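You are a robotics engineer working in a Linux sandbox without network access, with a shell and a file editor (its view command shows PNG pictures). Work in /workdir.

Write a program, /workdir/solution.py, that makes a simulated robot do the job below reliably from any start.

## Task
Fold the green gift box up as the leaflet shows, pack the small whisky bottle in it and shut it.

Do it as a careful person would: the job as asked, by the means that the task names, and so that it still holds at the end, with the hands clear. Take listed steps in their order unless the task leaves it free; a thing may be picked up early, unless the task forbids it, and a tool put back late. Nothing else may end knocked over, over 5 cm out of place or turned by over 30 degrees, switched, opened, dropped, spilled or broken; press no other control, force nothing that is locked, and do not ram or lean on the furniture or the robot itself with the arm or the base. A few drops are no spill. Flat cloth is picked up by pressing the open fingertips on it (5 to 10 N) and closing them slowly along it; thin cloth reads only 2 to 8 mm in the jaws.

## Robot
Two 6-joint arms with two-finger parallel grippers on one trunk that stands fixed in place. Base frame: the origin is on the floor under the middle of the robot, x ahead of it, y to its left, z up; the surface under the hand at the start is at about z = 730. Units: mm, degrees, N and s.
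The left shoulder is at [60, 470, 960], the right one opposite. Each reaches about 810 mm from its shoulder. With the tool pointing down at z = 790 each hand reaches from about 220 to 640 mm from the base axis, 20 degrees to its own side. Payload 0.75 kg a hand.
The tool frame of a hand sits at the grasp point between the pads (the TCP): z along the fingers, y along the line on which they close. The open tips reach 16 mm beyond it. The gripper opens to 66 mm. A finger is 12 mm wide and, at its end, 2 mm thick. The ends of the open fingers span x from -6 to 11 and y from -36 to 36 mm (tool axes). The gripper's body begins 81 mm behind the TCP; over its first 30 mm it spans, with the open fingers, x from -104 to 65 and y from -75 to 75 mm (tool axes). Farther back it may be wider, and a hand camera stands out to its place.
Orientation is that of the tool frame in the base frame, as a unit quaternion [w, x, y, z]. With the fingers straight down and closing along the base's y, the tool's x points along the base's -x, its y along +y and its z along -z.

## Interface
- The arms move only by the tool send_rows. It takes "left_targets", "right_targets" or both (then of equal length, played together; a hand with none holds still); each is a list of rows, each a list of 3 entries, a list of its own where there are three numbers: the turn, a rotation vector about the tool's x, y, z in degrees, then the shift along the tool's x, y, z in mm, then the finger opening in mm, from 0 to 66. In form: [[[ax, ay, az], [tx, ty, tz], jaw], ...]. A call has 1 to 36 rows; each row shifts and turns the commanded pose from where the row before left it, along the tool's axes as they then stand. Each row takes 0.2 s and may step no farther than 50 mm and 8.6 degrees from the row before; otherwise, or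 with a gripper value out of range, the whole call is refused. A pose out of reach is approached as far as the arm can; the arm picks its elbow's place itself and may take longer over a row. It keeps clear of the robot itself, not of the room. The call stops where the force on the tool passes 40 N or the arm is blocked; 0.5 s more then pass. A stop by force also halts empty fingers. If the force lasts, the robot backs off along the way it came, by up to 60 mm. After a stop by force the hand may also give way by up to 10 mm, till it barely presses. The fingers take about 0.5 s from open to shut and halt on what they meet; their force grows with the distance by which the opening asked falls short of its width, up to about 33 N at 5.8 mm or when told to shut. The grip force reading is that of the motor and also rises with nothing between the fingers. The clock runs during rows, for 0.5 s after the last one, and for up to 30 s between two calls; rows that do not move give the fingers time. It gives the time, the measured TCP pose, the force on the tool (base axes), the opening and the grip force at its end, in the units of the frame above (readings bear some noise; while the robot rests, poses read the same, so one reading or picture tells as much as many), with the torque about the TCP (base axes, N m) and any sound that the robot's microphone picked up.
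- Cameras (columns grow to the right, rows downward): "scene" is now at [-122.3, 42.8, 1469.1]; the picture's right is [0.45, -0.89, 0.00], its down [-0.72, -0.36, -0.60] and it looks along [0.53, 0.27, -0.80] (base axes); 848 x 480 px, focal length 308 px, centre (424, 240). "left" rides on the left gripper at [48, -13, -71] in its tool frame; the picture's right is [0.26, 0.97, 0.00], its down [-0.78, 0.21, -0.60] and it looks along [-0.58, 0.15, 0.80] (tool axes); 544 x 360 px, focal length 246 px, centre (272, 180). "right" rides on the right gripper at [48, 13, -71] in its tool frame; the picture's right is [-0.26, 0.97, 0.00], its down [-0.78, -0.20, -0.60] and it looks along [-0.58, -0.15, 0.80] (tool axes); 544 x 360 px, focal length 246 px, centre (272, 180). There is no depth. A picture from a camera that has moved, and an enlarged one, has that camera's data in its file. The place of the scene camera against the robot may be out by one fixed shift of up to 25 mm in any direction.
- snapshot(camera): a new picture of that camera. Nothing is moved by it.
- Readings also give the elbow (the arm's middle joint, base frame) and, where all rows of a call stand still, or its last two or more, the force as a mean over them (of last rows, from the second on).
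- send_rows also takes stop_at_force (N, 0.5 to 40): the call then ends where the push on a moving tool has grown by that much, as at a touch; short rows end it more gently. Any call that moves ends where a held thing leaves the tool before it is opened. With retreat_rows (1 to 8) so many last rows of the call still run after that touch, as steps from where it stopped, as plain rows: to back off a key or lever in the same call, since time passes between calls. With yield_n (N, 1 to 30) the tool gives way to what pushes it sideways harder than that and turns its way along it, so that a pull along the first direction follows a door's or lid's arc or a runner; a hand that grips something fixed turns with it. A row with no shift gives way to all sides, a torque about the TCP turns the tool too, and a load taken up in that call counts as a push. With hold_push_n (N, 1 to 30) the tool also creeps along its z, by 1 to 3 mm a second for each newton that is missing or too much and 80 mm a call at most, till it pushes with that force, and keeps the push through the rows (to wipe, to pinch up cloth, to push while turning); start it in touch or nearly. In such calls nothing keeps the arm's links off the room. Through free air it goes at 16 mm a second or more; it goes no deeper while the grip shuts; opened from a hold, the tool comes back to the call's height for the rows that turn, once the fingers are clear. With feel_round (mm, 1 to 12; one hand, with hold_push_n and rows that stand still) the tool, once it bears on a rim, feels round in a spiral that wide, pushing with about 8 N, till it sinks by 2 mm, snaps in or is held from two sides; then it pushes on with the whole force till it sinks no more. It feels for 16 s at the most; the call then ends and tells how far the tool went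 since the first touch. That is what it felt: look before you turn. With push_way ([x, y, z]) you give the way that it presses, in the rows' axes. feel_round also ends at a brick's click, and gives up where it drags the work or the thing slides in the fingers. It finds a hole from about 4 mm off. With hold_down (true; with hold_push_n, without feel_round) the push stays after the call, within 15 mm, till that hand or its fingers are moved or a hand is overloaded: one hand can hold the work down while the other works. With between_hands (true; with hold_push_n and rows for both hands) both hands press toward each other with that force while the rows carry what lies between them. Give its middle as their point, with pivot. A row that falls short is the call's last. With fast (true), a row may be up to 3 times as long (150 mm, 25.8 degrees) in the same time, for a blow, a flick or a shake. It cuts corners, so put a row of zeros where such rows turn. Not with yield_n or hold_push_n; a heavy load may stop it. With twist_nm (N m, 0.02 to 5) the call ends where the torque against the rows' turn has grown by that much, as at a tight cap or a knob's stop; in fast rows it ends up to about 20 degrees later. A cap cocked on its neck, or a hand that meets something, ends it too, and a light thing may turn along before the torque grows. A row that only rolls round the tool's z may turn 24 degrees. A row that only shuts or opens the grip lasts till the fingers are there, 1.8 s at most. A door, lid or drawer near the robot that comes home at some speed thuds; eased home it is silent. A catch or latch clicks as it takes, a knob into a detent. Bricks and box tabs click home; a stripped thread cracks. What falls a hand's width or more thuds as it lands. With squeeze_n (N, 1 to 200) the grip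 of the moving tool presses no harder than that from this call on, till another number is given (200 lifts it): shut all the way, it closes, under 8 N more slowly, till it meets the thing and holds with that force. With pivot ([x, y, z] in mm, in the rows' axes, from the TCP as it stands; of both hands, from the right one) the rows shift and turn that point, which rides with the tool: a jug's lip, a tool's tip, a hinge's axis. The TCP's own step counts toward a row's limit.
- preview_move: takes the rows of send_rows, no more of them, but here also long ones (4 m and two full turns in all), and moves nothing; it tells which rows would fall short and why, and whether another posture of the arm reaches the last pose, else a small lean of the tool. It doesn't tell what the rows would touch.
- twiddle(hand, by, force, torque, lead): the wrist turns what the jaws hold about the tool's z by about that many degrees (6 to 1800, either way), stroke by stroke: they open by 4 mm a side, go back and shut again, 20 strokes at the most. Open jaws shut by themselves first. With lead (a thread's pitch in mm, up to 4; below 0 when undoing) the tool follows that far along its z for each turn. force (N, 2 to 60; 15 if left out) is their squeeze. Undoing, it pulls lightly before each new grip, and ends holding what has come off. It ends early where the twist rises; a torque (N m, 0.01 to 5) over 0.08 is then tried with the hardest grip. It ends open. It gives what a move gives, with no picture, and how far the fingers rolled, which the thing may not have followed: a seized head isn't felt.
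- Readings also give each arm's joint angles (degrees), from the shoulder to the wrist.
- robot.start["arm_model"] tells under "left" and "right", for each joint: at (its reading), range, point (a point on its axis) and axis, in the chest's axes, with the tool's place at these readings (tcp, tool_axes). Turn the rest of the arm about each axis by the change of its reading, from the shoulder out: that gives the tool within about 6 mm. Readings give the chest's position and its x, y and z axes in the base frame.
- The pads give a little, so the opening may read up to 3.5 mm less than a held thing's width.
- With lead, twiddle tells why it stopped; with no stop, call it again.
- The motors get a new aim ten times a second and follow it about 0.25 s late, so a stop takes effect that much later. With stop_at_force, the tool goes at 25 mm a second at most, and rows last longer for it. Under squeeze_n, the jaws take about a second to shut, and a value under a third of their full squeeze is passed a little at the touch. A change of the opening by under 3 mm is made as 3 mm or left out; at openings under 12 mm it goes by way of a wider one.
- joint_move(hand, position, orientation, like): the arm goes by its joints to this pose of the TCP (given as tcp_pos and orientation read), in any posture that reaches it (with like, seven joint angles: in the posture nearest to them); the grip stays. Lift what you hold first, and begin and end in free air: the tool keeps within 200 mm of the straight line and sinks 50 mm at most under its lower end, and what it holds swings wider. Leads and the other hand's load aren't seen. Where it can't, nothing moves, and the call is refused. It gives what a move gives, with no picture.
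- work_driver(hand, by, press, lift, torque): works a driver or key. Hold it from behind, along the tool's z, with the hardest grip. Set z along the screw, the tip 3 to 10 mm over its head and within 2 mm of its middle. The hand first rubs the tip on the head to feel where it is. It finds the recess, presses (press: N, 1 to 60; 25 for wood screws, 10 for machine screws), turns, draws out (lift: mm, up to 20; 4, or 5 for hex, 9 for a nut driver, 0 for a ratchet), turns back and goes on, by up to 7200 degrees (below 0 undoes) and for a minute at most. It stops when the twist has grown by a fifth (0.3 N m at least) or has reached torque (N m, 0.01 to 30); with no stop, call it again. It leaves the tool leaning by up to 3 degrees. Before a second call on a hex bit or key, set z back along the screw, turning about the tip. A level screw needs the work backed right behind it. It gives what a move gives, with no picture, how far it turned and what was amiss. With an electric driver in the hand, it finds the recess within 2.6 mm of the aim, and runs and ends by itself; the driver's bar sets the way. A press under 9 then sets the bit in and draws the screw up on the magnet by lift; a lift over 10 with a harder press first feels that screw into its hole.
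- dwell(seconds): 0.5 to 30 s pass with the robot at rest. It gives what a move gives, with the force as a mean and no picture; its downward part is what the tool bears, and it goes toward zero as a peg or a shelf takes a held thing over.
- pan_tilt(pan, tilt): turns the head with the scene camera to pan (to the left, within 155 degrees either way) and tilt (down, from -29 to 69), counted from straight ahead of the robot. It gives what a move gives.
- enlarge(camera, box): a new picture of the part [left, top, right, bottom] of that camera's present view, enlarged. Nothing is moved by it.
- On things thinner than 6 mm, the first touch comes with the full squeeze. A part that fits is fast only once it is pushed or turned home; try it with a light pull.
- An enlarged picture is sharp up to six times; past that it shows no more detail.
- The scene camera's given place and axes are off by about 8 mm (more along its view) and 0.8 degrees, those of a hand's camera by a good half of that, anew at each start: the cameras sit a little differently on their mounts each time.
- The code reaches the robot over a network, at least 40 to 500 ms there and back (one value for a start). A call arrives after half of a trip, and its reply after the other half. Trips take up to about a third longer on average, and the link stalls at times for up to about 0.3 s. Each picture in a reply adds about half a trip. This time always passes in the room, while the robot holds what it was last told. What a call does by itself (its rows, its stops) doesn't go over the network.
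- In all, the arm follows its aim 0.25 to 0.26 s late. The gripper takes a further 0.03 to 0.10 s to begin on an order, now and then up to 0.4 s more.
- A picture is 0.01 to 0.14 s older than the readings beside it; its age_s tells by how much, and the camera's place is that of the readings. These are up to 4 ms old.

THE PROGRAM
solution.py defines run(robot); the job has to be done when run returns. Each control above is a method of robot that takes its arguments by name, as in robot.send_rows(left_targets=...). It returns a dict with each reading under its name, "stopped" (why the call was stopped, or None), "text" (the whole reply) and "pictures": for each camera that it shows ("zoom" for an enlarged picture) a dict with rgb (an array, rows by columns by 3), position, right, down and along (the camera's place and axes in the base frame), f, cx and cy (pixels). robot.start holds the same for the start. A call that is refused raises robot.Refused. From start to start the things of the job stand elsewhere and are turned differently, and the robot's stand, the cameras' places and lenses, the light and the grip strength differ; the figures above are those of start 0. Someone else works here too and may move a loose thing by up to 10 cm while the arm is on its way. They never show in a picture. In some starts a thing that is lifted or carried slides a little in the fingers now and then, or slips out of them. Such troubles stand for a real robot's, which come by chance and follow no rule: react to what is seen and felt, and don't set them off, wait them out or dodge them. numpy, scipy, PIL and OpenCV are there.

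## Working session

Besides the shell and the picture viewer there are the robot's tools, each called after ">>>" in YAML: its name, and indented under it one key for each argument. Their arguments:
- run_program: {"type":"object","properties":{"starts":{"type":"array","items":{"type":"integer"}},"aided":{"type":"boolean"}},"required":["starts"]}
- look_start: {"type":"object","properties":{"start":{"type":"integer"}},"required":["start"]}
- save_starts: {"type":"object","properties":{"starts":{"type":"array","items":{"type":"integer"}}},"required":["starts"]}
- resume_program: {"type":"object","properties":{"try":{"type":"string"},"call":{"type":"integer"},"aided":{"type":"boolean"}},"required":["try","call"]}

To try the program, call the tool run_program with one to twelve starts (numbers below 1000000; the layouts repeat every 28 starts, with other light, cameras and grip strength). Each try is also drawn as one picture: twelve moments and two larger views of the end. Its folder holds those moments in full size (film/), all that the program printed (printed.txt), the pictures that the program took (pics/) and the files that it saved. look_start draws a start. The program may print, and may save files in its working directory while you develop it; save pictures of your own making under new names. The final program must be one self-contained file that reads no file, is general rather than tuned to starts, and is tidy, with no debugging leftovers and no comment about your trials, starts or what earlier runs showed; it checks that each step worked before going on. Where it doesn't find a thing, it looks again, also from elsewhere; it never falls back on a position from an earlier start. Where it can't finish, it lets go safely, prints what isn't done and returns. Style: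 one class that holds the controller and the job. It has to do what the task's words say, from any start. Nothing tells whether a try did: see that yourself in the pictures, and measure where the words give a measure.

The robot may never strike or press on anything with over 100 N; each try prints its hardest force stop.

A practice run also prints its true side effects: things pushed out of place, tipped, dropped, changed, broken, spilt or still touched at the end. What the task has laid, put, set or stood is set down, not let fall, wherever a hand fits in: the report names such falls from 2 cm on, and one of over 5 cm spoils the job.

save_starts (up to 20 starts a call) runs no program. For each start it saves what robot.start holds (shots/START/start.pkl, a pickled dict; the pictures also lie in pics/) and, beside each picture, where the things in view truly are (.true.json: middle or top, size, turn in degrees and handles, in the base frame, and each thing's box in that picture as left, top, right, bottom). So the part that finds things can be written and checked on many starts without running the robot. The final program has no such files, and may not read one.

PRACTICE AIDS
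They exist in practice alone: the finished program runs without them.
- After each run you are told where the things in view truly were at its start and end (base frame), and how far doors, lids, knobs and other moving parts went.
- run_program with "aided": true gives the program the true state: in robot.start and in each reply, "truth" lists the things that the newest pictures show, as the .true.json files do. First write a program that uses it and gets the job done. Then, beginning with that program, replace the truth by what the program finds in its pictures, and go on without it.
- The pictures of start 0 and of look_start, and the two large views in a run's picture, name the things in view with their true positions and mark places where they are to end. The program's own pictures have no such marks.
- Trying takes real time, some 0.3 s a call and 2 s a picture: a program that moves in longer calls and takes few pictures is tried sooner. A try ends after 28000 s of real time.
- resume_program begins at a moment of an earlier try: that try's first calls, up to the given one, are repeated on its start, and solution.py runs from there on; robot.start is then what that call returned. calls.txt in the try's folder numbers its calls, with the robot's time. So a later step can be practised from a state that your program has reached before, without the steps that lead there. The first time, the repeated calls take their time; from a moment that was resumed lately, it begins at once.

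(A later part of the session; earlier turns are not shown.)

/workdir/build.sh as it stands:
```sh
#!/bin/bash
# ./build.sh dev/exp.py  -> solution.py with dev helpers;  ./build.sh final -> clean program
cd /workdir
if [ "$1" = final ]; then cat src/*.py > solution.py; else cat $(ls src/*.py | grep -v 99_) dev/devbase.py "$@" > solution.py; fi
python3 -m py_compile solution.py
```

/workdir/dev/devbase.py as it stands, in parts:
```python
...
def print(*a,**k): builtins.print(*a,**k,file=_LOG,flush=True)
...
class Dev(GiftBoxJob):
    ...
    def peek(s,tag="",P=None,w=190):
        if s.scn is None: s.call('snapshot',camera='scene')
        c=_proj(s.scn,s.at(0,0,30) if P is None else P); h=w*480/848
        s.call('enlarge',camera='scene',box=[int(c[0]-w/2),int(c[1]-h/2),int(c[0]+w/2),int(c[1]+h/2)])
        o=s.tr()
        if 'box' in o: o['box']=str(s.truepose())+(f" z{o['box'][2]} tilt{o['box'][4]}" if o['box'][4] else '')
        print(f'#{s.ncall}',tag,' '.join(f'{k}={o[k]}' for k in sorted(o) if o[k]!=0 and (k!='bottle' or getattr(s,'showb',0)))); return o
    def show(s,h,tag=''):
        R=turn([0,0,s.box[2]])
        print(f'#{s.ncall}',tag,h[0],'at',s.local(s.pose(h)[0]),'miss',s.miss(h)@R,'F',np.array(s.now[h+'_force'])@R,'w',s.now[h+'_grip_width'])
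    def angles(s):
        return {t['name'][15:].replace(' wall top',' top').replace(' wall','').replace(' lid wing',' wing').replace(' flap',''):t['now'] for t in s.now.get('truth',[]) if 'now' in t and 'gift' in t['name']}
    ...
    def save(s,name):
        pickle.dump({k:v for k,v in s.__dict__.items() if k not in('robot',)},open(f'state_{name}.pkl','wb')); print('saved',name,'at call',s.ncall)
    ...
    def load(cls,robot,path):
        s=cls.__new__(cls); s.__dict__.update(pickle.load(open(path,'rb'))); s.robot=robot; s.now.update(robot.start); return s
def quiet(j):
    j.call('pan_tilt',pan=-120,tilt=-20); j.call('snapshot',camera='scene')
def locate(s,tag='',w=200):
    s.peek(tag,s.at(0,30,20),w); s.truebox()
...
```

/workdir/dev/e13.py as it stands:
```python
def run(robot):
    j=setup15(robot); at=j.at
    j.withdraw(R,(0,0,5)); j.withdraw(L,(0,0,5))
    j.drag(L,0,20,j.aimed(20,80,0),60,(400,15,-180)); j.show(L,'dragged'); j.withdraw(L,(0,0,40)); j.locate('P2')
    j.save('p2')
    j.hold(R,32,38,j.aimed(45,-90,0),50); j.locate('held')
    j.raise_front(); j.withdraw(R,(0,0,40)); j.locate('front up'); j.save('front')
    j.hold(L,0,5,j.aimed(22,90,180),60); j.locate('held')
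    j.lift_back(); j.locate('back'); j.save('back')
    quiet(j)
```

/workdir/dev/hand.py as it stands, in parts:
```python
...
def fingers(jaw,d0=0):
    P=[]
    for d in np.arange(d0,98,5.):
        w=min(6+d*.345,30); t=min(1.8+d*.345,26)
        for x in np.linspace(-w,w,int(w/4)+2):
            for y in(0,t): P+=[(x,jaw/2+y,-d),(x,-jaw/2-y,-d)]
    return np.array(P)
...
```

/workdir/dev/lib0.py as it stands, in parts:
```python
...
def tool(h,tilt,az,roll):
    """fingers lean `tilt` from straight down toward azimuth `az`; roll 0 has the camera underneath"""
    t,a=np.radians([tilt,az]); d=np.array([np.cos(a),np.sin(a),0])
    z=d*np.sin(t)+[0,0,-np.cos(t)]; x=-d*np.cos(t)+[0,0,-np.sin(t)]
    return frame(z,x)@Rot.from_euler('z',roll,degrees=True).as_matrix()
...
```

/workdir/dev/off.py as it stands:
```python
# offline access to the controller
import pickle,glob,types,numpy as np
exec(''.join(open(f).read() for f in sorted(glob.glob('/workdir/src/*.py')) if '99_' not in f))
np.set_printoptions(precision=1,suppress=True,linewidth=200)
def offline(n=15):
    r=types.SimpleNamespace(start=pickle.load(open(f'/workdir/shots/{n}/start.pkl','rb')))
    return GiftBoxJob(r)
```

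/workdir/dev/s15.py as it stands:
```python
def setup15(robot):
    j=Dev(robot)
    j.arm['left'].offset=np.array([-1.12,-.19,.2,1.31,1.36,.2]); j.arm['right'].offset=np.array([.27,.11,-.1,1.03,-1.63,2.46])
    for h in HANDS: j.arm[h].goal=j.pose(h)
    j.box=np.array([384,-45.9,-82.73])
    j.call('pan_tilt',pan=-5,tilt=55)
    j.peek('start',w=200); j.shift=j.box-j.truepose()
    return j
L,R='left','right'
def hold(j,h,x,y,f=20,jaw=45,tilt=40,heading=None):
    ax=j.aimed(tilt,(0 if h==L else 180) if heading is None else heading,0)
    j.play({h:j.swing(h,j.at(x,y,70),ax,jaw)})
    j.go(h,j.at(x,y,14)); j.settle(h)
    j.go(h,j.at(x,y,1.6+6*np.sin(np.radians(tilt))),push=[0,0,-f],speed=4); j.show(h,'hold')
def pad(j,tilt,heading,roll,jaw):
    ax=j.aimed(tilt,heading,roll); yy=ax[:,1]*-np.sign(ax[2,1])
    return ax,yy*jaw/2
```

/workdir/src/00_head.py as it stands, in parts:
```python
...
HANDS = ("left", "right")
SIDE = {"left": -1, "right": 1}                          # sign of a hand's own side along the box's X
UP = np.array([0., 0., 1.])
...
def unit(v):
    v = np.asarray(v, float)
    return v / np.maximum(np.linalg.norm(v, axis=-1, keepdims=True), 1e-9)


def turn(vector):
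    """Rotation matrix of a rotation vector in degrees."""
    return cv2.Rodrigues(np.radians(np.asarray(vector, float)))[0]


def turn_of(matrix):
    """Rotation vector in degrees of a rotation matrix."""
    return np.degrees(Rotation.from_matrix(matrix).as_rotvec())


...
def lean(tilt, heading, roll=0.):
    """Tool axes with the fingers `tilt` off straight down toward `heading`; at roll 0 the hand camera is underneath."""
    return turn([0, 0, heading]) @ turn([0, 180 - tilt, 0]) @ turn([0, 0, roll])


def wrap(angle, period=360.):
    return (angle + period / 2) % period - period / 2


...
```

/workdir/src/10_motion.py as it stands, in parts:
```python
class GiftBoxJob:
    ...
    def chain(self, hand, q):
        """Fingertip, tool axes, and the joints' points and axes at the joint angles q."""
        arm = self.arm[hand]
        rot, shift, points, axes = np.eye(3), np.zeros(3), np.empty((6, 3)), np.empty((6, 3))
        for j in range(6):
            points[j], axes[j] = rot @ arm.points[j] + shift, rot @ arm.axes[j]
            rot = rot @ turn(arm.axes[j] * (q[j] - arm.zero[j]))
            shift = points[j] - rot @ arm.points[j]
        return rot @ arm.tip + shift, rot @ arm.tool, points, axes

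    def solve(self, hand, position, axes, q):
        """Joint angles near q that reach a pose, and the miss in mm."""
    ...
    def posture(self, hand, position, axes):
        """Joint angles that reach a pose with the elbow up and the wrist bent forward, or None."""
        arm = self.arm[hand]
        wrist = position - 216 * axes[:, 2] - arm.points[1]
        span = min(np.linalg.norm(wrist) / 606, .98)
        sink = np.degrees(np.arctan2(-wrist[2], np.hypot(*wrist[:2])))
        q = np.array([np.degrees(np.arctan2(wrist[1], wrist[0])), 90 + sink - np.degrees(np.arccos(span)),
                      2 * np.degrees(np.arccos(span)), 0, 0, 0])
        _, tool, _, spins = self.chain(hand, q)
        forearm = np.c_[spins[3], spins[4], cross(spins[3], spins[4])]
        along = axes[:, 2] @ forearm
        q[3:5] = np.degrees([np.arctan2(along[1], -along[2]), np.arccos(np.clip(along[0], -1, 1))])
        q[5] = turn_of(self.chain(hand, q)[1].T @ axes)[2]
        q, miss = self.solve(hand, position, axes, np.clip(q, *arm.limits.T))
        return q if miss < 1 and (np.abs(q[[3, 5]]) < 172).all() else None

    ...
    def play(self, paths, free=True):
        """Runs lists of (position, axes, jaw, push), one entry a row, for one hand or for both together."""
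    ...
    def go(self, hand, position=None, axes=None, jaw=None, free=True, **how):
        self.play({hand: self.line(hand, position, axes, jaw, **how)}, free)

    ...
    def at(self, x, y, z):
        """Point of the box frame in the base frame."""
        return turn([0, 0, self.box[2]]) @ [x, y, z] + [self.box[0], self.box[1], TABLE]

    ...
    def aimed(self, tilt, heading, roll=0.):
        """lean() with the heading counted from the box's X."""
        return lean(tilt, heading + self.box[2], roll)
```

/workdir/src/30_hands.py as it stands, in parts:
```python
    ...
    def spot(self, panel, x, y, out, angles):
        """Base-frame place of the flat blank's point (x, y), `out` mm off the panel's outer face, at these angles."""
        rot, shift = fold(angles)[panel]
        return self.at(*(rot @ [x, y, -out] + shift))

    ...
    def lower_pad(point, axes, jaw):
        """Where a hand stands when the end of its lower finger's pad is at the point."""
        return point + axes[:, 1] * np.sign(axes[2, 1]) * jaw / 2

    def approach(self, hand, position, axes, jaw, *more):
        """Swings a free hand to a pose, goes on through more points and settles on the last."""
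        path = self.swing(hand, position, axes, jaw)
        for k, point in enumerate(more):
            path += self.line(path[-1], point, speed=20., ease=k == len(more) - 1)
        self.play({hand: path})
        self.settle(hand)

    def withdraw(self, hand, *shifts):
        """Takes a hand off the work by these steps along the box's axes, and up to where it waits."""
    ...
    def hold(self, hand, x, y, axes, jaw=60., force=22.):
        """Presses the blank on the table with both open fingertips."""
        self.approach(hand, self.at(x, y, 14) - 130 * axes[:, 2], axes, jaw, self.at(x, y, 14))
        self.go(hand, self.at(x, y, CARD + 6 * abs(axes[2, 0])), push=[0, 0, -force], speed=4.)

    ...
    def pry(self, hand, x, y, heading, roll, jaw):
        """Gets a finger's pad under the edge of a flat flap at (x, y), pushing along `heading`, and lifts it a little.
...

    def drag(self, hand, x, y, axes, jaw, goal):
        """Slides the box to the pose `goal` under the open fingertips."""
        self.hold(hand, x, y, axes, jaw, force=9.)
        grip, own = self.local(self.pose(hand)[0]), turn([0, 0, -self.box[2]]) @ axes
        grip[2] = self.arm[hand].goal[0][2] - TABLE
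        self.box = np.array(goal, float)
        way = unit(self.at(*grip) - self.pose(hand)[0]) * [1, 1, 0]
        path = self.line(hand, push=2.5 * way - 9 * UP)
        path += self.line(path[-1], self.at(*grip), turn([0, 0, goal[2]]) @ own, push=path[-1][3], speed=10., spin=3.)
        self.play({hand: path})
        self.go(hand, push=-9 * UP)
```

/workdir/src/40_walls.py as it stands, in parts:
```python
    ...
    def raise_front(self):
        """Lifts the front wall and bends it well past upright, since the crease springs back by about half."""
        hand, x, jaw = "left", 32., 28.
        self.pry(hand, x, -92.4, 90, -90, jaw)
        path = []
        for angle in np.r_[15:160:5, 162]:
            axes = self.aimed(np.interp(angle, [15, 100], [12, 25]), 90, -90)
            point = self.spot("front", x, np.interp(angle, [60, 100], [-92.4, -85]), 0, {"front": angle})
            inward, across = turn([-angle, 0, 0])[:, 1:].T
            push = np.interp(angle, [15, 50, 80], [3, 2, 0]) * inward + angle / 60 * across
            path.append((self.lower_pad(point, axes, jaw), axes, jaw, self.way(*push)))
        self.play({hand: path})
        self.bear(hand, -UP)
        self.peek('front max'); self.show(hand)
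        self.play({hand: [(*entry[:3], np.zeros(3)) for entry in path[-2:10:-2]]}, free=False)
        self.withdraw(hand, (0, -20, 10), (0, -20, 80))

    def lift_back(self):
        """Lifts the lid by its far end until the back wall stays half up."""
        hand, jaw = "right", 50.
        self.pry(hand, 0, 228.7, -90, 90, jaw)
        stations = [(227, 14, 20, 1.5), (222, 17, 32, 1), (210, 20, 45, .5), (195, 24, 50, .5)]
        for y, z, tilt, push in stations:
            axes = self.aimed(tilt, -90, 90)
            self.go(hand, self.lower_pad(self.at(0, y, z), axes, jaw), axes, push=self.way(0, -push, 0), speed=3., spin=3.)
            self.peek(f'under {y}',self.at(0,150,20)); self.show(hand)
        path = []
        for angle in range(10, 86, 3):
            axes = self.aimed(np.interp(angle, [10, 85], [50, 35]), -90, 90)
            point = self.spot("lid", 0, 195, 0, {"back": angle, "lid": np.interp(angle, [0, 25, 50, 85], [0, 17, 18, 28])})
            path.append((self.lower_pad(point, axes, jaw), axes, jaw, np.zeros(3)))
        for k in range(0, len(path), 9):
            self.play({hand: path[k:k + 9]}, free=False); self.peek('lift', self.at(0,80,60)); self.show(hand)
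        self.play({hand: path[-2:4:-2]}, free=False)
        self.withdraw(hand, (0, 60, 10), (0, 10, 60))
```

View /workdir/start0/pics/000_scene.png

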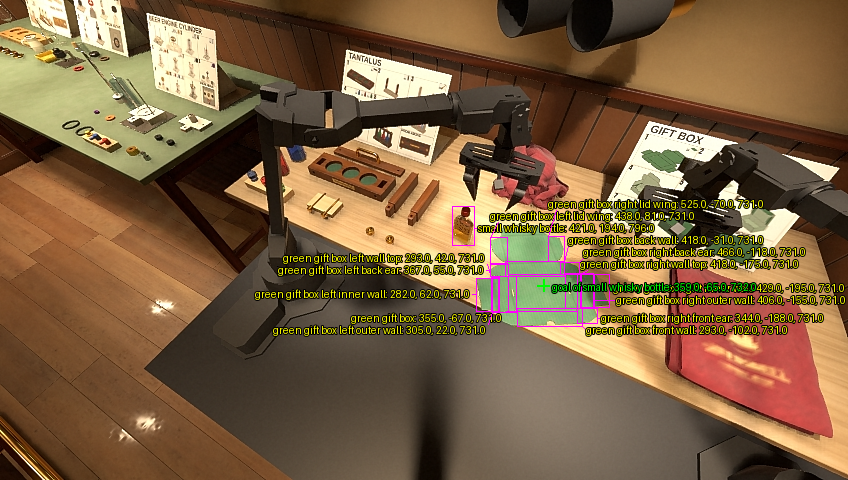

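```bash
cd /workdir && cat > /tmp/a.py <<'E'
exec(open('dev/off.py').read())
j=offline(); j.box=np.array([400,15,-180.])
for tilt in (10,20,30):
  for hd in (60,75,90,105,120):
    o=[]
    for roll in (120,150,165,180,195,210,240):
        q=j.posture('left',j.at(0,0,2),j.aimed(tilt,hd,roll)); q2=j.posture('left',j.at(0,0,14)-130*j.aimed(tilt,hd,roll)[:,2],j.aimed(tilt,hd,roll))
        o.append(('  --' if q is None else '%4d'%q[5])+('/  --' if q2 is None else '/%4d'%q2[5]))
    print(tilt,hd,*o)
E
python3 /tmp/a.py
```

```text
10 60   --/  --  134/  --  119/  --  104/ 105   89/  90   74/  75   44/  45
10 75   --/  --  150/  --  135/ 135  120/  --  105/ 105   90/  90   60/  60
10 90 -163/-162   --/  --   --/  --   --/  --   --/  --   --/  --   76/  76
10 105 -146/-145   --/  --   --/  --   --/  --   --/  --   --/  --   93/  94
10 120 -128/-128 -158/-158   --/  --   --/  --   --/  --   --/  --   --/  --
20 60   --/  --  124/  --  109/  --   94/  --   79/  80   64/  65   34/  35
20 75   --/  --   --/  --  -57/  --   --/  --  -87/  --   77/  79   47/  49
20 90   --/  --   --/  --   --/  --   --/  --  -70/  --  -85/  --   64/  65
20 105 -155/-154   --/  --   --/  --   --/  --   --/  --   --/  --   84/  85
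20 120 -131/-131 -161/-161   --/  --   --/  --   --/  --   --/  --  108/  --
30 60  -37/ -35  -67/ -65  -82/ -80  -97/ -95 -112/-110   52/  --   22/  24
30 75  -28/ -25  -58/ -55  -73/ -70  -88/ -85 -103/-100   61/-115   31/  34
30 90  -16/  --  -46/ -42  -61/ -57  -76/ -72  -91/ -87 -106/-102   43/  47
30 105    2/  --  -27/  --  -42/ -37  -57/ -52  -72/ -67  -87/ -82   62/  67
30 120 -142/-139   --/-169   -8/  --  -23/  --  -38/  --  -53/  --   96/ 100
```

```bash
cd /workdir && cat > /tmp/a.py <<'E'
exec(open('dev/off.py').read())
j=offline(); j.box=np.array([400,15,-180.])
print(j.arm['left'].limits.T)
for a in [(10,60,180),(20,60,180),(30,60,180),(30,90,180),(22,90,0),(22,90,90),(22,90,-90),(22,90,240),(22,75,210)]:
    print(a,j.posture('left',j.at(0,0,2),j.aimed(*a)))
E
python3 /tmp/a.py
```

```text
[[-175. -104.    2. -175. -105. -175.]
 [ 175.   70.  178.  175.  126.  175.]]
(10, 60, 180) [ 49.7  56.8  58.8  10.8  61.4 104.7]
(20, 60, 180) [46.1 55.5 63.6 23.  57.3 94. ]
(30, 60, 180) [  42.5   55.7   66.7 -144.   -56.2  -97.7]
(30, 90, 180) [  45.6   47.6   84.1 -139.4  -32.6  -76.2]
(22, 90, 0) [ 47.8  49.   77.8  23.6  39.  -58.9]
(22, 90, 90) [  47.8   49.    77.9   23.6   38.9 -148.9]
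(22, 90, -90) [47.7 49.  77.8 23.7 39.  31. ]
(22, 90, 240) [47.7 49.  77.8 23.7 39.  61. ]
(22, 75, 210) [46.2 51.8 72.  25.9 47.4 75. ]
```

```bash
cd /workdir && python3 - <<'E'
s=open('src/10_motion.py').read()
s=s.replace("""        q[5] = turn_of(self.chain(hand, q)[1].T @ axes)[2]
""","""        q[5] = turn_of(axes @ self.chain(hand, q)[1].T) @ axes[:, 2] * np.sign(spins[5] @ tool[:, 2])
""")
open('src/10_motion.py','w').write(s)
E
cat > /tmp/a.py <<'E'
exec(open('dev/off.py').read())
j=offline(); j.box=np.array([400,15,-180.])
for a in [(10,60,180),(20,60,180),(30,60,180),(30,90,180),(22,90,0),(22,90,90),(22,90,-90),(22,90,180),(22,75,210)]:
    print(a,j.posture('left',j.at(0,0,2),j.aimed(*a)))
j.box=np.array([400,0,-90.])
for t in (0,12,30,60):
  for r in (90,-90,0,180): print('side flap R',t,r,j.posture('right',j.at(130,-10,20),j.aimed(t,180,r)))
E
python3 /tmp/a.py; ./build.sh dev/s15.py dev/e13.py && python3 dev/dry.py 15
```

```text
(10, 60, 180) [ 49.7  56.8  58.8  10.8  61.4 104.7]
(20, 60, 180) [46.1 55.5 63.6 23.  57.3 94. ]
(30, 60, 180) [  42.5   55.7   66.7 -144.   -56.2  -97.7]
(30, 90, 180) [  45.6   47.6   84.1 -139.4  -32.6  -76.2]
(22, 90, 0) [ 47.8  49.   77.8  23.6  39.  -58.9]
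(22, 90, 90) [  47.8   49.    77.9   23.6   38.9 -148.9]
(22, 90, -90) [47.7 49.  77.8 23.7 39.  31. ]
(22, 90, 180) [  47.7   49.    77.9 -156.3  -38.9  -59. ]
(22, 75, 210) [46.2 51.8 72.  25.9 47.4 75. ]
side flap R 0 90 [45.9 40.  88.3  0.  51.8 45.8]
side flap R 0 -90 [  45.9   40.    88.3   -0.    51.7 -134.1]
side flap R 0 0 [ 45.9  40.   88.3  -0.   51.8 -44.1]
side flap R 0 180 [ 45.9  40.   88.3   0.   51.7 135.8]
side flap R 12 90 [41.8 36.1 97.3 14.2 39.4 31.4]
side flap R 12 -90 [  41.8   36.1   97.3   14.1   39.3 -148.6]
side flap R 12 0 [ 41.8  36.1  97.3  14.1  39.4 -58.5]
side flap R 12 180 [ 41.8  36.1  97.3  14.2  39.3 121.3]
side flap R 30 90 [ 35.1  34.5 107.5  53.2  30.8  -9.9]
side flap R 30 -90 [ 35.2  34.5 107.6  53.2  30.6 170. ]
side flap R 30 0 [ 35.1  34.5 107.5  53.1  30.7 -99.8]
side flap R 30 180 [ 35.1  34.5 107.6  53.3  30.7  79.9]
side flap R 60 90 [ 24.9  43.7 114.  100.7  53.1 -64.6]
side flap R 60 -90 [ 24.9  43.7 114.1 100.8  53.  115.3]
side flap R 60 0 [  24.9   43.7  114.1  100.7   53.  -154.6]
side flap R 60 180 [ 24.9  43.7 114.1 100.8  53.1  25.3]Traceback (most recent call last):
  File "/workdir/dev/dry.py", line 51, in <module>
    m=Mock(); G['run'](m); print('dry ok: calls',m.n,'time',round(m.t))
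              ~~~~~~~~^^^
  File "solution.py", line 509, in run
    j.hold(L,0,5,j.aimed(22,90,180),60); j.locate('held')
    ~~~~~~^^^^^^^^^^^^^^^^^^^^^^^^^^^^^
  File "solution.py", line 342, in hold
    self.approach(hand, self.at(x, y, 14) - 130 * axes[:, 2], axes, jaw, self.at(x, y, 14))
    ~~~~~~~~~~~~~^^^^^^^^^^^^^^^^^^^^^^^^^^^^^^^^^^^^^^^^^^^^^^^^^^^^^^^^^^^^^^^^^^^^^^^^^^
  File "solution.py", line 324, in approach
    path = self.swing(hand, position, axes, jaw)
  File "solution.py", line 261, in swing
    raise Failed(f"the {hand} hand cannot reach {np.round(position)}")
sol.Failed: the left hand cannot reach [400.  59. 865.]
```

```bash
cd /workdir && cat > /tmp/a.py <<'E'
exec(open('dev/off.py').read())
j=offline(); j.box=np.array([400,15,-180.])
so=j.solve
def sv(h,p,a,q): 
    r=so(h,p,a,q); print('  guess',q,'->',r); return r
j.solve=sv
for a in [(22,90,0),(22,90,180),(60,90,0)]:
    j.posture('left',j.at(0,0,2),j.aimed(*a))
print(j.arm['left'].zero, j.chain('left',np.zeros(6))[3], j.chain('left',np.zeros(6))[2],j.chain('left',np.zeros(6))[1])
E
python3 /tmp/a.py
```

```text
  guess [ -47.7   59.8   66.7 -164.5  109.2    0. ] -> (array([ 47.8,  49. ,  77.8,  23.6,  39. , -58.9]), np.float64(0.0005866933048537248))
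  guess [ -47.7   59.8   66.7 -164.5  109.2   -0.1] -> (array([  47.7,   49. ,   77.9, -156.3,  -38.9,  -59. ]), np.float64(0.01351785993779231))
  guess [ -38.2   63.3   84.4 -136.6   97.8    0. ] -> (array([  38.3,   52.6,   95.5,  105.7,   44.9, -144.1]), np.float64(9.332589365840249e-05))
[36.7 10.7 90.   0.  80.7 36.5] [[ 0.  0. -1.]
 [-0.  1.  0.]
 [-0.  1. -0.]
 [ 0. -0. -1.]
 [-0.  1.  0.]
 [-0.  0. -1.]] [[  60.1  469.9  911.9]
 [  60.1  469.9  959.9]
 [ 119.7  469.9 1259.9]
 [ 119.7  469.9 1459.8]
 [ 119.7  469.9 1559.8]
 [ 119.7  469.9 1664.5]] [[ 1.  0. -0.]
 [-0.  1. -0.]
 [ 0.  0.  1.]]
```

```bash
cd /workdir && python3 - <<'E'
s=open('src/10_motion.py').read()
a=s.index("        span = min(np.linalg.norm(wrist) / 606, .98)"); b=s.index("        q, miss = self.solve(hand, position, axes, np.clip(q, *arm.limits.T))")
s=s[:a]+"""        bend = np.degrees(np.arccos(min(np.linalg.norm(wrist) / 606, .98)))
        sink = np.degrees(np.arctan2(-wrist[2], np.hypot(*wrist[:2])))
        q = np.array([-np.degrees(np.arctan2(wrist[1], wrist[0])), 78.8 + sink - bend, 11.2 + 2 * bend, 0, 0, 0])
        along = axes[:, 2] @ self.chain(hand, q)[1]
        q[3:5] = np.degrees([np.arctan2(-along[1], along[0]), np.arccos(np.clip(along[2], -1, 1))])
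        q[5] = -turn_of(self.chain(hand, q)[1].T @ axes)[2]
"""+s[b:]
open('src/10_motion.py','w').write(s)
E
python3 /tmp/a.py | head -3; ./build.sh dev/s15.py dev/e13.py && python3 dev/dry.py 15
```

```text
  guess [ 47.7  48.6  77.9  23.4  39.3 -58.7] -> (array([ 47.8,  49. ,  77.8,  23.6,  39. , -58.9]), np.float64(0.011090044268225796))
  guess [ 47.7  48.6  77.9  23.4  39.3 121.3] -> (array([ 47.7,  49. ,  77.9,  23.7,  38.9, 121. ]), np.float64(0.013592833174584484))
  guess [  38.2   52.1   95.6  105.2   44.8 -143.4] -> (array([  38.3,   52.6,   95.5,  105.7,   44.9, -144.1]), np.float64(0.01340738297255939))Traceback (most recent call last):
  File "/workdir/dev/dry.py", line 51, in <module>
    m=Mock(); G['run'](m); print('dry ok: calls',m.n,'time',round(m.t))
              ~~~~~~~~^^^
  File "solution.py", line 504, in run
    j.hold(R,32,38,j.aimed(45,-90,0),50); j.locate('held')
    ~~~~~~^^^^^^^^^^^^^^^^^^^^^^^^^^^^^^
  File "solution.py", line 339, in hold
    self.approach(hand, self.at(x, y, 14) - 130 * axes[:, 2], axes, jaw, self.at(x, y, 14))
    ~~~~~~~~~~~~~^^^^^^^^^^^^^^^^^^^^^^^^^^^^^^^^^^^^^^^^^^^^^^^^^^^^^^^^^^^^^^^^^^^^^^^^^^
  File "solution.py", line 321, in approach
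    path = self.swing(hand, position, axes, jaw)
  File "solution.py", line 258, in swing
    raise Failed(f"the {hand} hand cannot reach {np.round(position)}")
sol.Failed: the right hand cannot reach [ 368. -115.  836.]
```

```bash
cd /workdir && cat > /tmp/a.py <<'E'
exec(open('dev/off.py').read())
j=offline(); j.box=np.array([400,15,-180.])
so=j.solve
def sv(h,p,a,q): 
    r=so(h,p,a,q); print('  guess',q,'->',r); return r
j.solve=sv
for h in HANDS: print(j.arm[h].zero, j.chain(h,np.zeros(6))[3].tolist(), j.chain(h,np.zeros(6))[1])
j.posture('right',j.at(32,38,2),j.aimed(45,-90,0))
E
python3 /tmp/a.py | cut -c1-300
```

```text
[36.7 10.7 90.   0.  80.7 36.5] [[0.0, 0.0, -1.0], [-6.930901660755109e-05, 0.9999999975981302, 0.0], [-6.930901660755405e-05, 0.9999999975981301, -4.68584071881029e-18], [2.9007738401174544e-05, -9.2485884594701e-06, -0.9999999995365074], [-0.00014555970911108817, 0.9999999892358187, 1.845898336737
 [-0.  1. -0.]
 [ 0.  0.  1.]]
[53.2 22.6 69.5  0.1 89.4 52.8] [[0.0, 0.0, 1.0], [-0.0001164922204349774, 0.9999999932147812, 0.0], [-0.00011649222043500218, 0.9999999932147812, 9.342954121383338e-18], [0.00010286025331760542, -5.8905307396550135e-05, 0.9999999929749663], [-2.222504896076047e-05, 0.9999999992173845, 3.27303870179
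 [ 0.  1.  0.]
 [ 0. -0.  1.]]
  guess [-43.7  44.4 100.1 -32.2  73.1 117.5] -> (array([ 43.7,  44.9, 100.1,  89.5,  30.7, 175. ]), np.float64(145.85155982533223))
```

```bash
cd /workdir && python3 - <<'E'
s=open('src/10_motion.py').read()
s=s.replace("q = np.array([-np.degrees(np.arctan2(wrist[1], wrist[0])), 78.8 + sink - bend, 11.2 + 2 * bend, 0, 0, 0])","q = np.array([side * np.degrees(np.arctan2(wrist[1], wrist[0])), 78.8 + sink - bend, 11.2 + 2 * bend, 0, 0, 0])")
s=s.replace("np.arctan2(-along[1], along[0])","side * np.arctan2(along[1], along[0])").replace("q[5] = -turn_of(self","q[5] = side * turn_of(self")
s=s.replace("""        arm = self.arm[hand]
        wrist = position""","""        arm, side = self.arm[hand], SIDE[hand]
        wrist = position""")
open('src/10_motion.py','w').write(s)
E
python3 /tmp/a.py | tail -1; ./build.sh dev/s15.py dev/e13.py && python3 dev/dry.py 15
```

```text
  guess [  43.7   44.4  100.1   88.4   30.7 -124.7] -> (array([  43.7,   44.9,  100. ,   89.3,   30.7, -125.7]), np.float64(0.020140167241258666))
call 39 {'tees right': 7}
call 41 {'tees right': 0}
call 43 {'tees right': 0}
call 45 {'tees right': 6}
call 49 {'hands': 2}
call 51 {'hands': 2}
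dry ok: calls 56 time 107
```

```bash
cd /workdir && sed -i 's/j.hold(L,0,5,j.aimed(22,90,180),60)/j.hold(L,0,-5,j.aimed(22,90,180),60)/' dev/e13.py && ./build.sh dev/s15.py dev/e13.py && python3 dev/dry.py 15
```

```text
call 39 {'tees right': 7}
call 41 {'tees right': 0}
call 43 {'tees right': 0}
call 45 {'tees right': 6}
call 49 {'hands': 3}
dry ok: calls 56 time 107
```

>>> run_program:
  starts: [15]
  aided: true

```text
start 15: the program crashed; ended at 40 s after 18 calls; force stops 0; side effects: none; picture: runs/020_start15/film.png
truly, at the start (base frame, mm): green gift box middle [382.0, -50.0, 731.0], turned -83.0 degrees; small whisky bottle middle [469.0, 257.0, 796.0], turned 32.0 degrees; green gift box inside top [386.0, -50.0, 732.0], turned -83.0 degrees; green gift box front wall middle [311.0, -58.0, 731.0], turned to 0.0 degrees (shut 90.0, open 0.0); green gift box right front ear middle [324.0, -158.0, 731.0], turned to -0.0 degrees (shut 90.0, open 0.0); green gift box right outer wall middle [394.0, -152.0, 731.0], turned to -0.0 degrees (shut 90.0, open 0.0); green gift box right wall top middle [397.0, -175.0, 731.0], turned to 0.0 degrees (shut 90.0, open 0.0); green gift box left inner wall middle [366.0, 97.0, 731.0], turned to 0.0 degrees (shut 90.0, open 0.0); green gift box right inner wall middle [399.0, -197.0, 731.0], turned to 0.0 degrees (shut 90.0, open 0.0); green gift box back wall middle [454.0, -42.0, 731.0], turned to -0.0 degrees (shut 90.0, open 0.0); green gift box left wall top middle [368.0, 74.0, 731.0], turned to 0.0 degrees (shut 90.0, open 0.0); green gift box left front ear middle [301.0, 41.0, 731.0], turned to -0.0 degrees (shut 90.0, open 0.0); green gift box right back ear middle [464.0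, -142.0, 731.0], turned to 0.0 degrees (shut 90.0, open 0.0); green gift box left outer wall middle [371.0, 51.0, 731.0], turned to -0.0 degrees (shut 90.0, open 0.0); end post middle [496.0, 405.0, 753.0], turned 90.0 degrees; green gift box left back ear middle [441.0, 57.0, 731.0], turned to 0.0 degrees (shut 90.0, open 0.0)
truly, at the end (base frame, mm): green gift box middle [381.0, 12.0, 731.0], turned -91.0 degrees; small whisky bottle middle [469.0, 257.0, 796.0], turned 32.0 degrees; green gift box inside top [385.0, 12.0, 732.0], turned -91.0 degrees; green gift box left inner wall middle [384.0, 160.0, 731.0], turned to -0.0 degrees (shut 90.0, open 0.0); green gift box right inner wall middle [378.0, -136.0, 731.0], turned to -0.0 degrees (shut 90.0, open 0.0); green gift box left wall top middle [384.0, 137.0, 731.0], turned to -0.0 degrees (shut 90.0, open 0.0); green gift box right wall top middle [379.0, -113.0, 731.0], turned to -0.0 degrees (shut 90.0, open 0.0); green gift box left outer wall middle [383.0, 114.0, 731.0], turned to 0.0 degrees (shut 90.0, open 0.0); green gift box left front ear middle [313.0, 113.0, 731.0], turned to 0.0 degrees (shut 90.0, open 0.0); green gift box right outer wall middle [379.0, -90.0, 731.0], turned to 0.0 degrees (shut 90.0, open 0.0); end post middle [496.0, 405.0, 753.0], turned 90.0 degrees; green gift box left back ear middle [454.0, 110.0, 731.0], turned to 0.0 degrees (shut 90.0, open 0.0); brass finial middle [313.0, 430.0, 743.0], turned 90.0 degrees; green gift box right front ear middle [309.0, -87.0, 731.0], turned to 0.0 degrees (shut 90.0, open 0.0); green gift box right back ear middle [450.0, -90.0, 731.0], turned to 0.0 degrees (shut 90.0, open 0.0); folded red t-shirt middle [452.0, -464.0,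 759.0], turned -89.0 degrees
truly, parts that move: green gift box front wall turns from 90 (shut) to 0 (open) degrees: 0 at the start, 0 to 0 on the way, 0 at the end; green gift box right front ear turns from 90 (shut) to 0 (open) degrees: -0 at the start, -0 to -0 on the way, 0 at the end; green gift box right outer wall turns from 90 (shut) to 0 (open) degrees: -0 at the start, -0 to -0 on the way, 0 at the end; green gift box right wall top turns from 90 (shut) to 0 (open) degrees: 0 at the start, 0 to 0 on the way, -0 at the end; green gift box left inner wall turns from 90 (shut) to 0 (open) degrees: 0 at the start, 0 to 0 on the way, -0 at the end; green gift box right inner wall turns from 90 (shut) to 0 (open) degrees: 0 at the start, 0 to 0 on the way, -0 at the end; green gift box back wall turns from 90 (shut) to 0 (open) degrees: -0 at the start, -0 to -0 on the way, 0 at the end; green gift box left wall top turns from 90 (shut) to 0 (open) degrees: 0 at the start, 0 to 0 on the way, -0 at the end
Traceback (most recent call last):
  File "solution.py", line 504, in run
    j.hold(R,32,38,j.aimed(45,-90,0),50); j.locate('held')
    ~~~~~~^^^^^^^^^^^^^^^^^^^^^^^^^^^^^^
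  File "solution.py", line 339, in hold
    self.approach(hand, self.at(x, y, 14) - 130 * axes[:, 2], axes, jaw, self.at(x, y, 14))
    ~~~~~~~~~~~~~^^^^^^^^^^^^^^^^^^^^^^^^^^^^^^^^^^^^^^^^^^^^^^^^^^^^^^^^^^^^^^^^^^^^^^^^^^
  File "solution.py", line 321, in approach
    path = self.swing(hand, position, axes, jaw)
  File "solution.py", line 258, in swing
    raise Failed(f"the {hand} hand cannot reach {np.round(position)}")
<run_path>.Failed: the right hand cannot reach [513. -17. 836.]
```

```bash
cd /workdir && ./ll; cat runs/020_start15/calls.txt | cut -c1-160; ls runs/020_start15/film runs/020_start15/pics
```

```text
#3 start box=[382.5 -50.2 -83.6]
#15 dragged l at [-0.2 14.4 3.8] miss [ 0.6 -3.8 0.2] F [ 4.9 -5.8 8.7] w 59.8
#18 P2 box=[381.5 11.8 -91.1]
saved p2 at call 18
1 1.4 s pan_tilt
2 1.7 s snapshot
3 2.3 s enlarge
4 3.5 s send_rows
5 8.0 s send_rows
6 9.1 s send_rows
7 13.0 s send_rows
8 19.7 s send_rows
9 20.7 s send_rows
10 21.8 s send_rows
11 22.9 s send_rows
12 23.9 s send_rows
13 25.4 s send_rows
14 33.1 s send_rows
15 34.1 s send_rows
16 36.4 s send_rows
17 39.5 s send_rows
18 39.9 s enlarge
runs/020_start15/film:
00_0s.png
01_2s.png
02_2s.png
03_8s.png
04_20s.png
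05_20s.png
06_25s.png
07_25s.png
08_33s.png
09_39s.png
10_39s.png
11_40s.png

runs/020_start15/pics:
000_left.json
000_left.png
000_right.json
000_right.png
000_scene.json
000_scene.png
002_scene.json
002_scene.png
003_zoom.json
003_zoom.png
023_zoom.json
023_zoom.png
```

View /workdir/runs/020_start15/film.png

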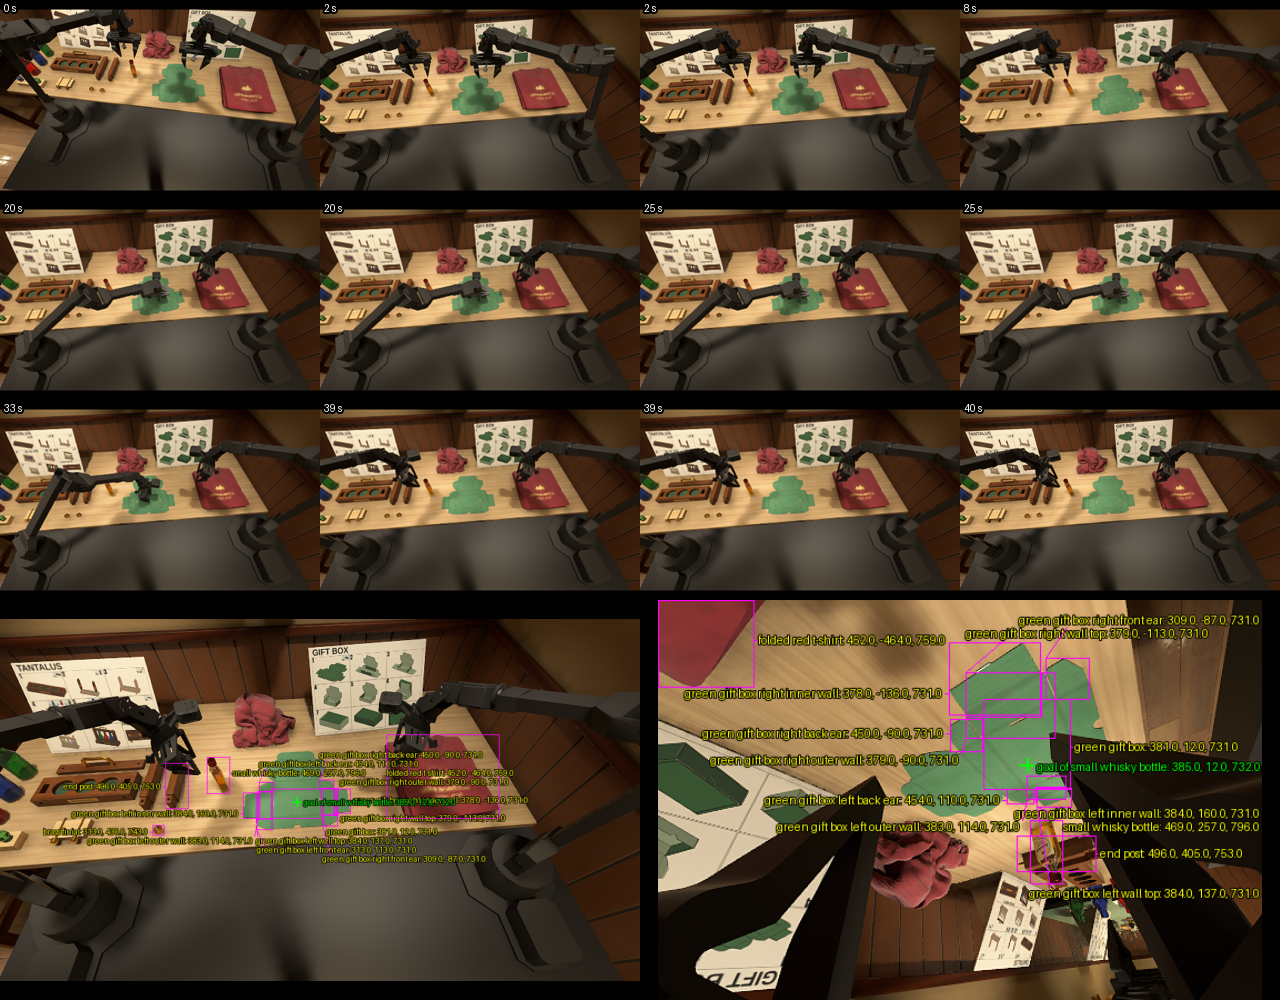

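```bash
cd /workdir
cat > /tmp/a.py <<'E'
import json,glob,numpy as np
for n in range(28):
    T={}
    for f in glob.glob(f'/workdir/shots/{n}/pics/*.true.json'):
        for t in json.load(open(f))['things']: T.setdefault(t['name'],t)
    if n==0: print([k for k in T if 'gift box ' not in k]); print(T['green gift box'],T['small whisky bottle'])
    b=T['green gift box']; w=T.get('small whisky bottle',{})
    y=np.radians(b['yaw']); c=np.array(b['centre'][:2])+68*np.array([-np.sin(y),np.cos(y)])
    o=[f"{k[:10]}:{t['centre'][0]:.0f},{t['centre'][1]:.0f}" for k,t in T.items() if 'centre' in t and any(s in k for s in('cloth','shirt','end post','rag','leaflet'))]
    print(n,'box',b['centre'][:2],b['yaw'],'mid',c.round(),'bottle',w.get('centre',[0,0])[:2],*o)
E
python3 /tmp/a.py | cut -c1-420
```

```text
['green gift box', 'small whisky bottle']
{'name': 'green gift box', 'centre': [355.0, -67.0, 731.0], 'size': [161.0, 102.0, 2.0], 'yaw': -60.0, 'tilt': 0, 'foot_top_z': [730.0, 732.0], 'box': [508, 274, 577, 311]} {'name': 'small whisky bottle', 'centre': [421.0, 194.0, 796.0], 'size': [58.0, 29.0, 132.0], 'yaw': 76.0, 'tilt': 0, 'foot_top_z': [730.0, 862.0], 'box': [452, 206, 474, 245]}
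0 box [355.0, -67.0] -60.0 mid [414. -33.] bottle [421.0, 194.0]
1 box [388.0, -128.0] -101.0 mid [ 455. -141.] bottle [384.0, 184.0] folded red:402,-514
2 box [421.0, -174.0] -109.0 mid [ 485. -196.] bottle [451.0, 124.0]
3 box [417.0, -8.0] 163.0 mid [397. -73.] bottle [400.0, 302.0]
4 box [329.0, -105.0] -72.0 mid [394. -84.] bottle [407.0, 124.0] end post:446,305
5 box [359.0, -151.0] -101.0 mid [ 426. -164.] bottle [374.0, 157.0]
6 box [323.0, -31.0] 147.0 mid [286. -88.] bottle [423.0, 132.0] end post:446,355
7 box [394.0, -163.0] -25.0 mid [ 423. -101.] bottle [400.0, 105.0]
8 box [353.0, -3.0] 168.0 mid [339. -70.] bottle [360.0, 205.0]
9 box [315.0, 14.0] 29.0 mid [282.  73.] bottle [399.0, 293.0]
10 box [414.0, -186.0] -112.0 mid [ 477. -211.] bottle [459.0, 105.0]
11 box [328.0, -4.0] -115.0 mid [390. -33.] bottle [357.0, 220.0] end post:446,405
12 box [342.0, -49.0] -142.0 mid [ 384. -103.] bottle [422.0, 120.0] end post:446,305
13 box [378.0, -26.0] 146.0 mid [340. -82.] bottle [433.0, 203.0] end post:496,405
14 box [403.0, -52.0] -167.0 mid [ 418. -118.] bottle [463.0, 115.0]
15 box [382.0, -50.0] -83.0 mid [449. -42.] bottle [469.0, 257.0] end post:496,405
16 box [386.0, -105.0] -133.0 mid [ 436. -151.] bottle [476.0, 121.0]
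17 box [391.0, -46.0] 157.0 mid [ 364. -109.] bottle [408.0, 114.0]
18 box [377.0, 49.0] -51.0 mid [430.  92.] bottle [440.0, 269.0] end post:496,455
19 box [386.0, -105.0] 157.0 mid [ 359. -168.] bottle [426.0, 165.0] folded red:452,-514
20 box [341.0, -32.0] -108.0 mid [406. -53.] bottle [409.0, 181.0] end post:496,405
21 box [348.0, -166.0] -125.0 mid [ 404. -205.] bottle [363.0, 33.0]
22 box [371.0, 53.0] 41.0 mid [326. 104.] bottle [411.0, 267.0] end post:446,405
23 box [386.0, -81.0] -123.0 mid [ 443. -118.] bottle [355.0, 120.0]
24 box [354.0, -158.0] -100.0 mid [ 421. -170.] bottle [384.0, 145.0]
25 box [347.0, -29.0] 175.0 mid [341. -97.] bottle [361.0, 208.0] end post:446,405
26 box [465.0, -133.0] -179.0 mid [ 466. -201.] bottle [488.0, 171.0]
27 box [431.0, -166.0] 26.0 mid [ 401. -105.] bottle [455.0, 108.0]
```

```bash
cd /workdir && python3 - <<'E'
s=open('src/30_hands.py').read()
a=s.index("    def drag(")
s=s[:a]+'''    def drag(self, grips, goal):
        """Slides the box to the pose `goal` under the fingertips of one hand, or turns it too under those of both."""
        for hand, (x, y) in grips.items():
            self.hold(hand, x, y, lean(35, 55 * SIDE[hand]), jaw=12., force=9.)
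        begin, paths = self.box, {hand: [] for hand in grips}
        change = np.r_[goal[:2] - begin[:2], wrap(goal[2] - begin[2])]
        middle = np.mean([*grips.values()], axis=0)
        first = self.at(*middle, 0)
        self.box = begin + change
        last = self.at(*middle, 0)
        parts = np.linspace(0, 1, int(max(np.linalg.norm(last - first) / 10, abs(change[2]) / 4)) + 4)
        for hand in grips:
            position, axes = self.arm[hand].goal
            points = np.array([first + f * (last - first) + turn([0, 0, f * change[2]]) @ (position - first) for f in parts])
            for point, way in zip(points, unit(np.gradient(points, axis=0))):
                paths[hand].append((point, axes, 12., 2.5 * way - 9 * UP))
            paths[hand] += [paths[hand][-1], (*paths[hand][-1][:3], -9 * UP)]
        self.play(paths)
        for hand in grips:
            self.withdraw(hand, (0, 0, 40))
'''
open('src/30_hands.py','w').write(s)
s=open('src/40_walls.py').read()
a=s.index("    def lift_back(")
s=s[:a]+'''    def lift_back(self):
        """Lifts the lid by a wing, close to the back wall, until that wall stays half up."""
        hand, jaw, heading, edge = "right", 28., 155., np.array([94.2, 115.])
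        inward = turn([0, 0, heading])[:2, 0]
        self.pry(hand, *edge, heading, 90, jaw)
        self.peek('pried', self.at(80,110,10),100)
        for depth, z, tilt, push in (1, 9, 25, 2), (3, 10, 40, 1.5), (7, 10, 52, 1), (14, 9, 55, .5):
            axes = self.aimed(tilt, heading + depth, 90)
            self.go(hand, self.lower_pad(self.at(*(edge + depth * inward), z), axes, jaw), axes,
                    push=self.way(*(push * inward), 0), speed=3., spin=4.)
            self.peek(f'under {depth}',self.at(80,110,10),100); self.show(hand)
        path = []
        for angle in range(15, 91, 5):
            axes = self.aimed(55, np.interp(angle, [10, 40], [170, 180]), 100 - angle)
            point = self.spot("lid", 80, 110, np.interp(angle, [15, 90], [6, 0]), {"back": angle, "lid": angle / 6})
            path.append((point - axes[:, 1] * jaw / 2 * np.sign(axes[:, 1] @ self.way(0, 1, -1)), axes, jaw, np.zeros(3)))
        for k in range(0, len(path), 4):
            self.play({hand: path[k:k + 4]}, free=False); self.peek('lift', self.at(40,80,40),150); self.show(hand)
        self.play({hand: path[-2:3:-2]}, free=False)
        self.withdraw(hand, (30, 0, 12), (40, 0, 60))

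    def bend_back(self, begin, peak):
        """Pushes the back wall over to `peak` with the shut fingers."""
        hand, axes = "right", self.aimed(55, 180)
        def place(angle, x=70., out=None):
            return self.spot("back", x, 104, np.interp(angle, [40, 90, 140], [14, 8, 3]) if out is None else out, {"back": angle})
        start = place(begin, out=24)
        self.approach(hand, start + self.way(70, 0, 90), axes, 0., start + self.way(40, 0, 22), start)
        path = [(place(angle), axes, 0., np.zeros(3)) for angle in np.linspace(begin, peak, int(peak - begin) // 6)]
        for k in range(0, len(path), 7):
            self.play({hand: path[k:k + 7]}, free=False); self.peek('bend', self.at(40,30,40),150); self.show(hand)
        self.play({hand: [(place(angle), axes, 0., np.zeros(3)) for angle in np.linspace(peak, 75, 10)]}, free=False)
        self.withdraw(hand, (35, 5, 20), (40, 0, 60))
'''
s=s.replace('hand, x, jaw = "left", 32., 28.','hand, x, jaw = "right", -42., 28.')
open('src/40_walls.py','w').write(s)
E
cat > dev/e14.py <<'E'
def run(robot):
    j=setup15(robot); at=j.at
    j.withdraw(R,(0,0,5)); j.withdraw(L,(0,0,5))
    j.drag({L:(-80,42),R:(80,42)},np.array([375,0,-90.])); j.locate('P1')
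    j.save('p1')
    j.hold(L,10,-28,j.aimed(45,0,0),30); j.locate('held')
    j.lift_back(); j.withdraw(L,(0,0,40)); j.locate('back A'); j.save('backA')
    j.hold(L,-147,0,j.aimed(45,0,0),60); j.locate('held')
    j.bend_back(max(j.angles().get('back',0),40),162); j.locate('back B'); j.save('backB')
    j.raise_front(); j.locate('front up'); j.save('front')
    quiet(j)
E
./build.sh dev/s15.py dev/e14.py && python3 dev/dry.py 15; python3 - <<'E'
exec(open('/workdir/dev/off.py').read())
j=offline(); j.box=np.array([400,0,-90.])
for r in(90,-90): a=j.aimed(12,90,r); print(r,'hand cam toward',a[:,0]@turn([0,0,-90]), j.posture('right',j.at(-42,-80,3),a))
for r in(90,0): a=j.aimed(55,180,r); print(r,'hand cam toward',a[:,0]@turn([0,0,-90]),'y',a[:,1]@turn([0,0,-90]))
E
```

```text
dry ok: calls 73 time 121
90 hand cam toward [-1.  0. -0.] [ 67.2  57.1  58.3 -12.7  60.5 163.1]
-90 hand cam toward [ 1. -0. -0.] [ 67.2  57.2  58.1 -12.7  60.6 -16.9]
90 hand cam toward [-0. -1. -0.] y [-0.6  0.   0.8]
0 hand cam toward [ 0.6 -0.  -0.8] y [-0. -1.  0.]
```

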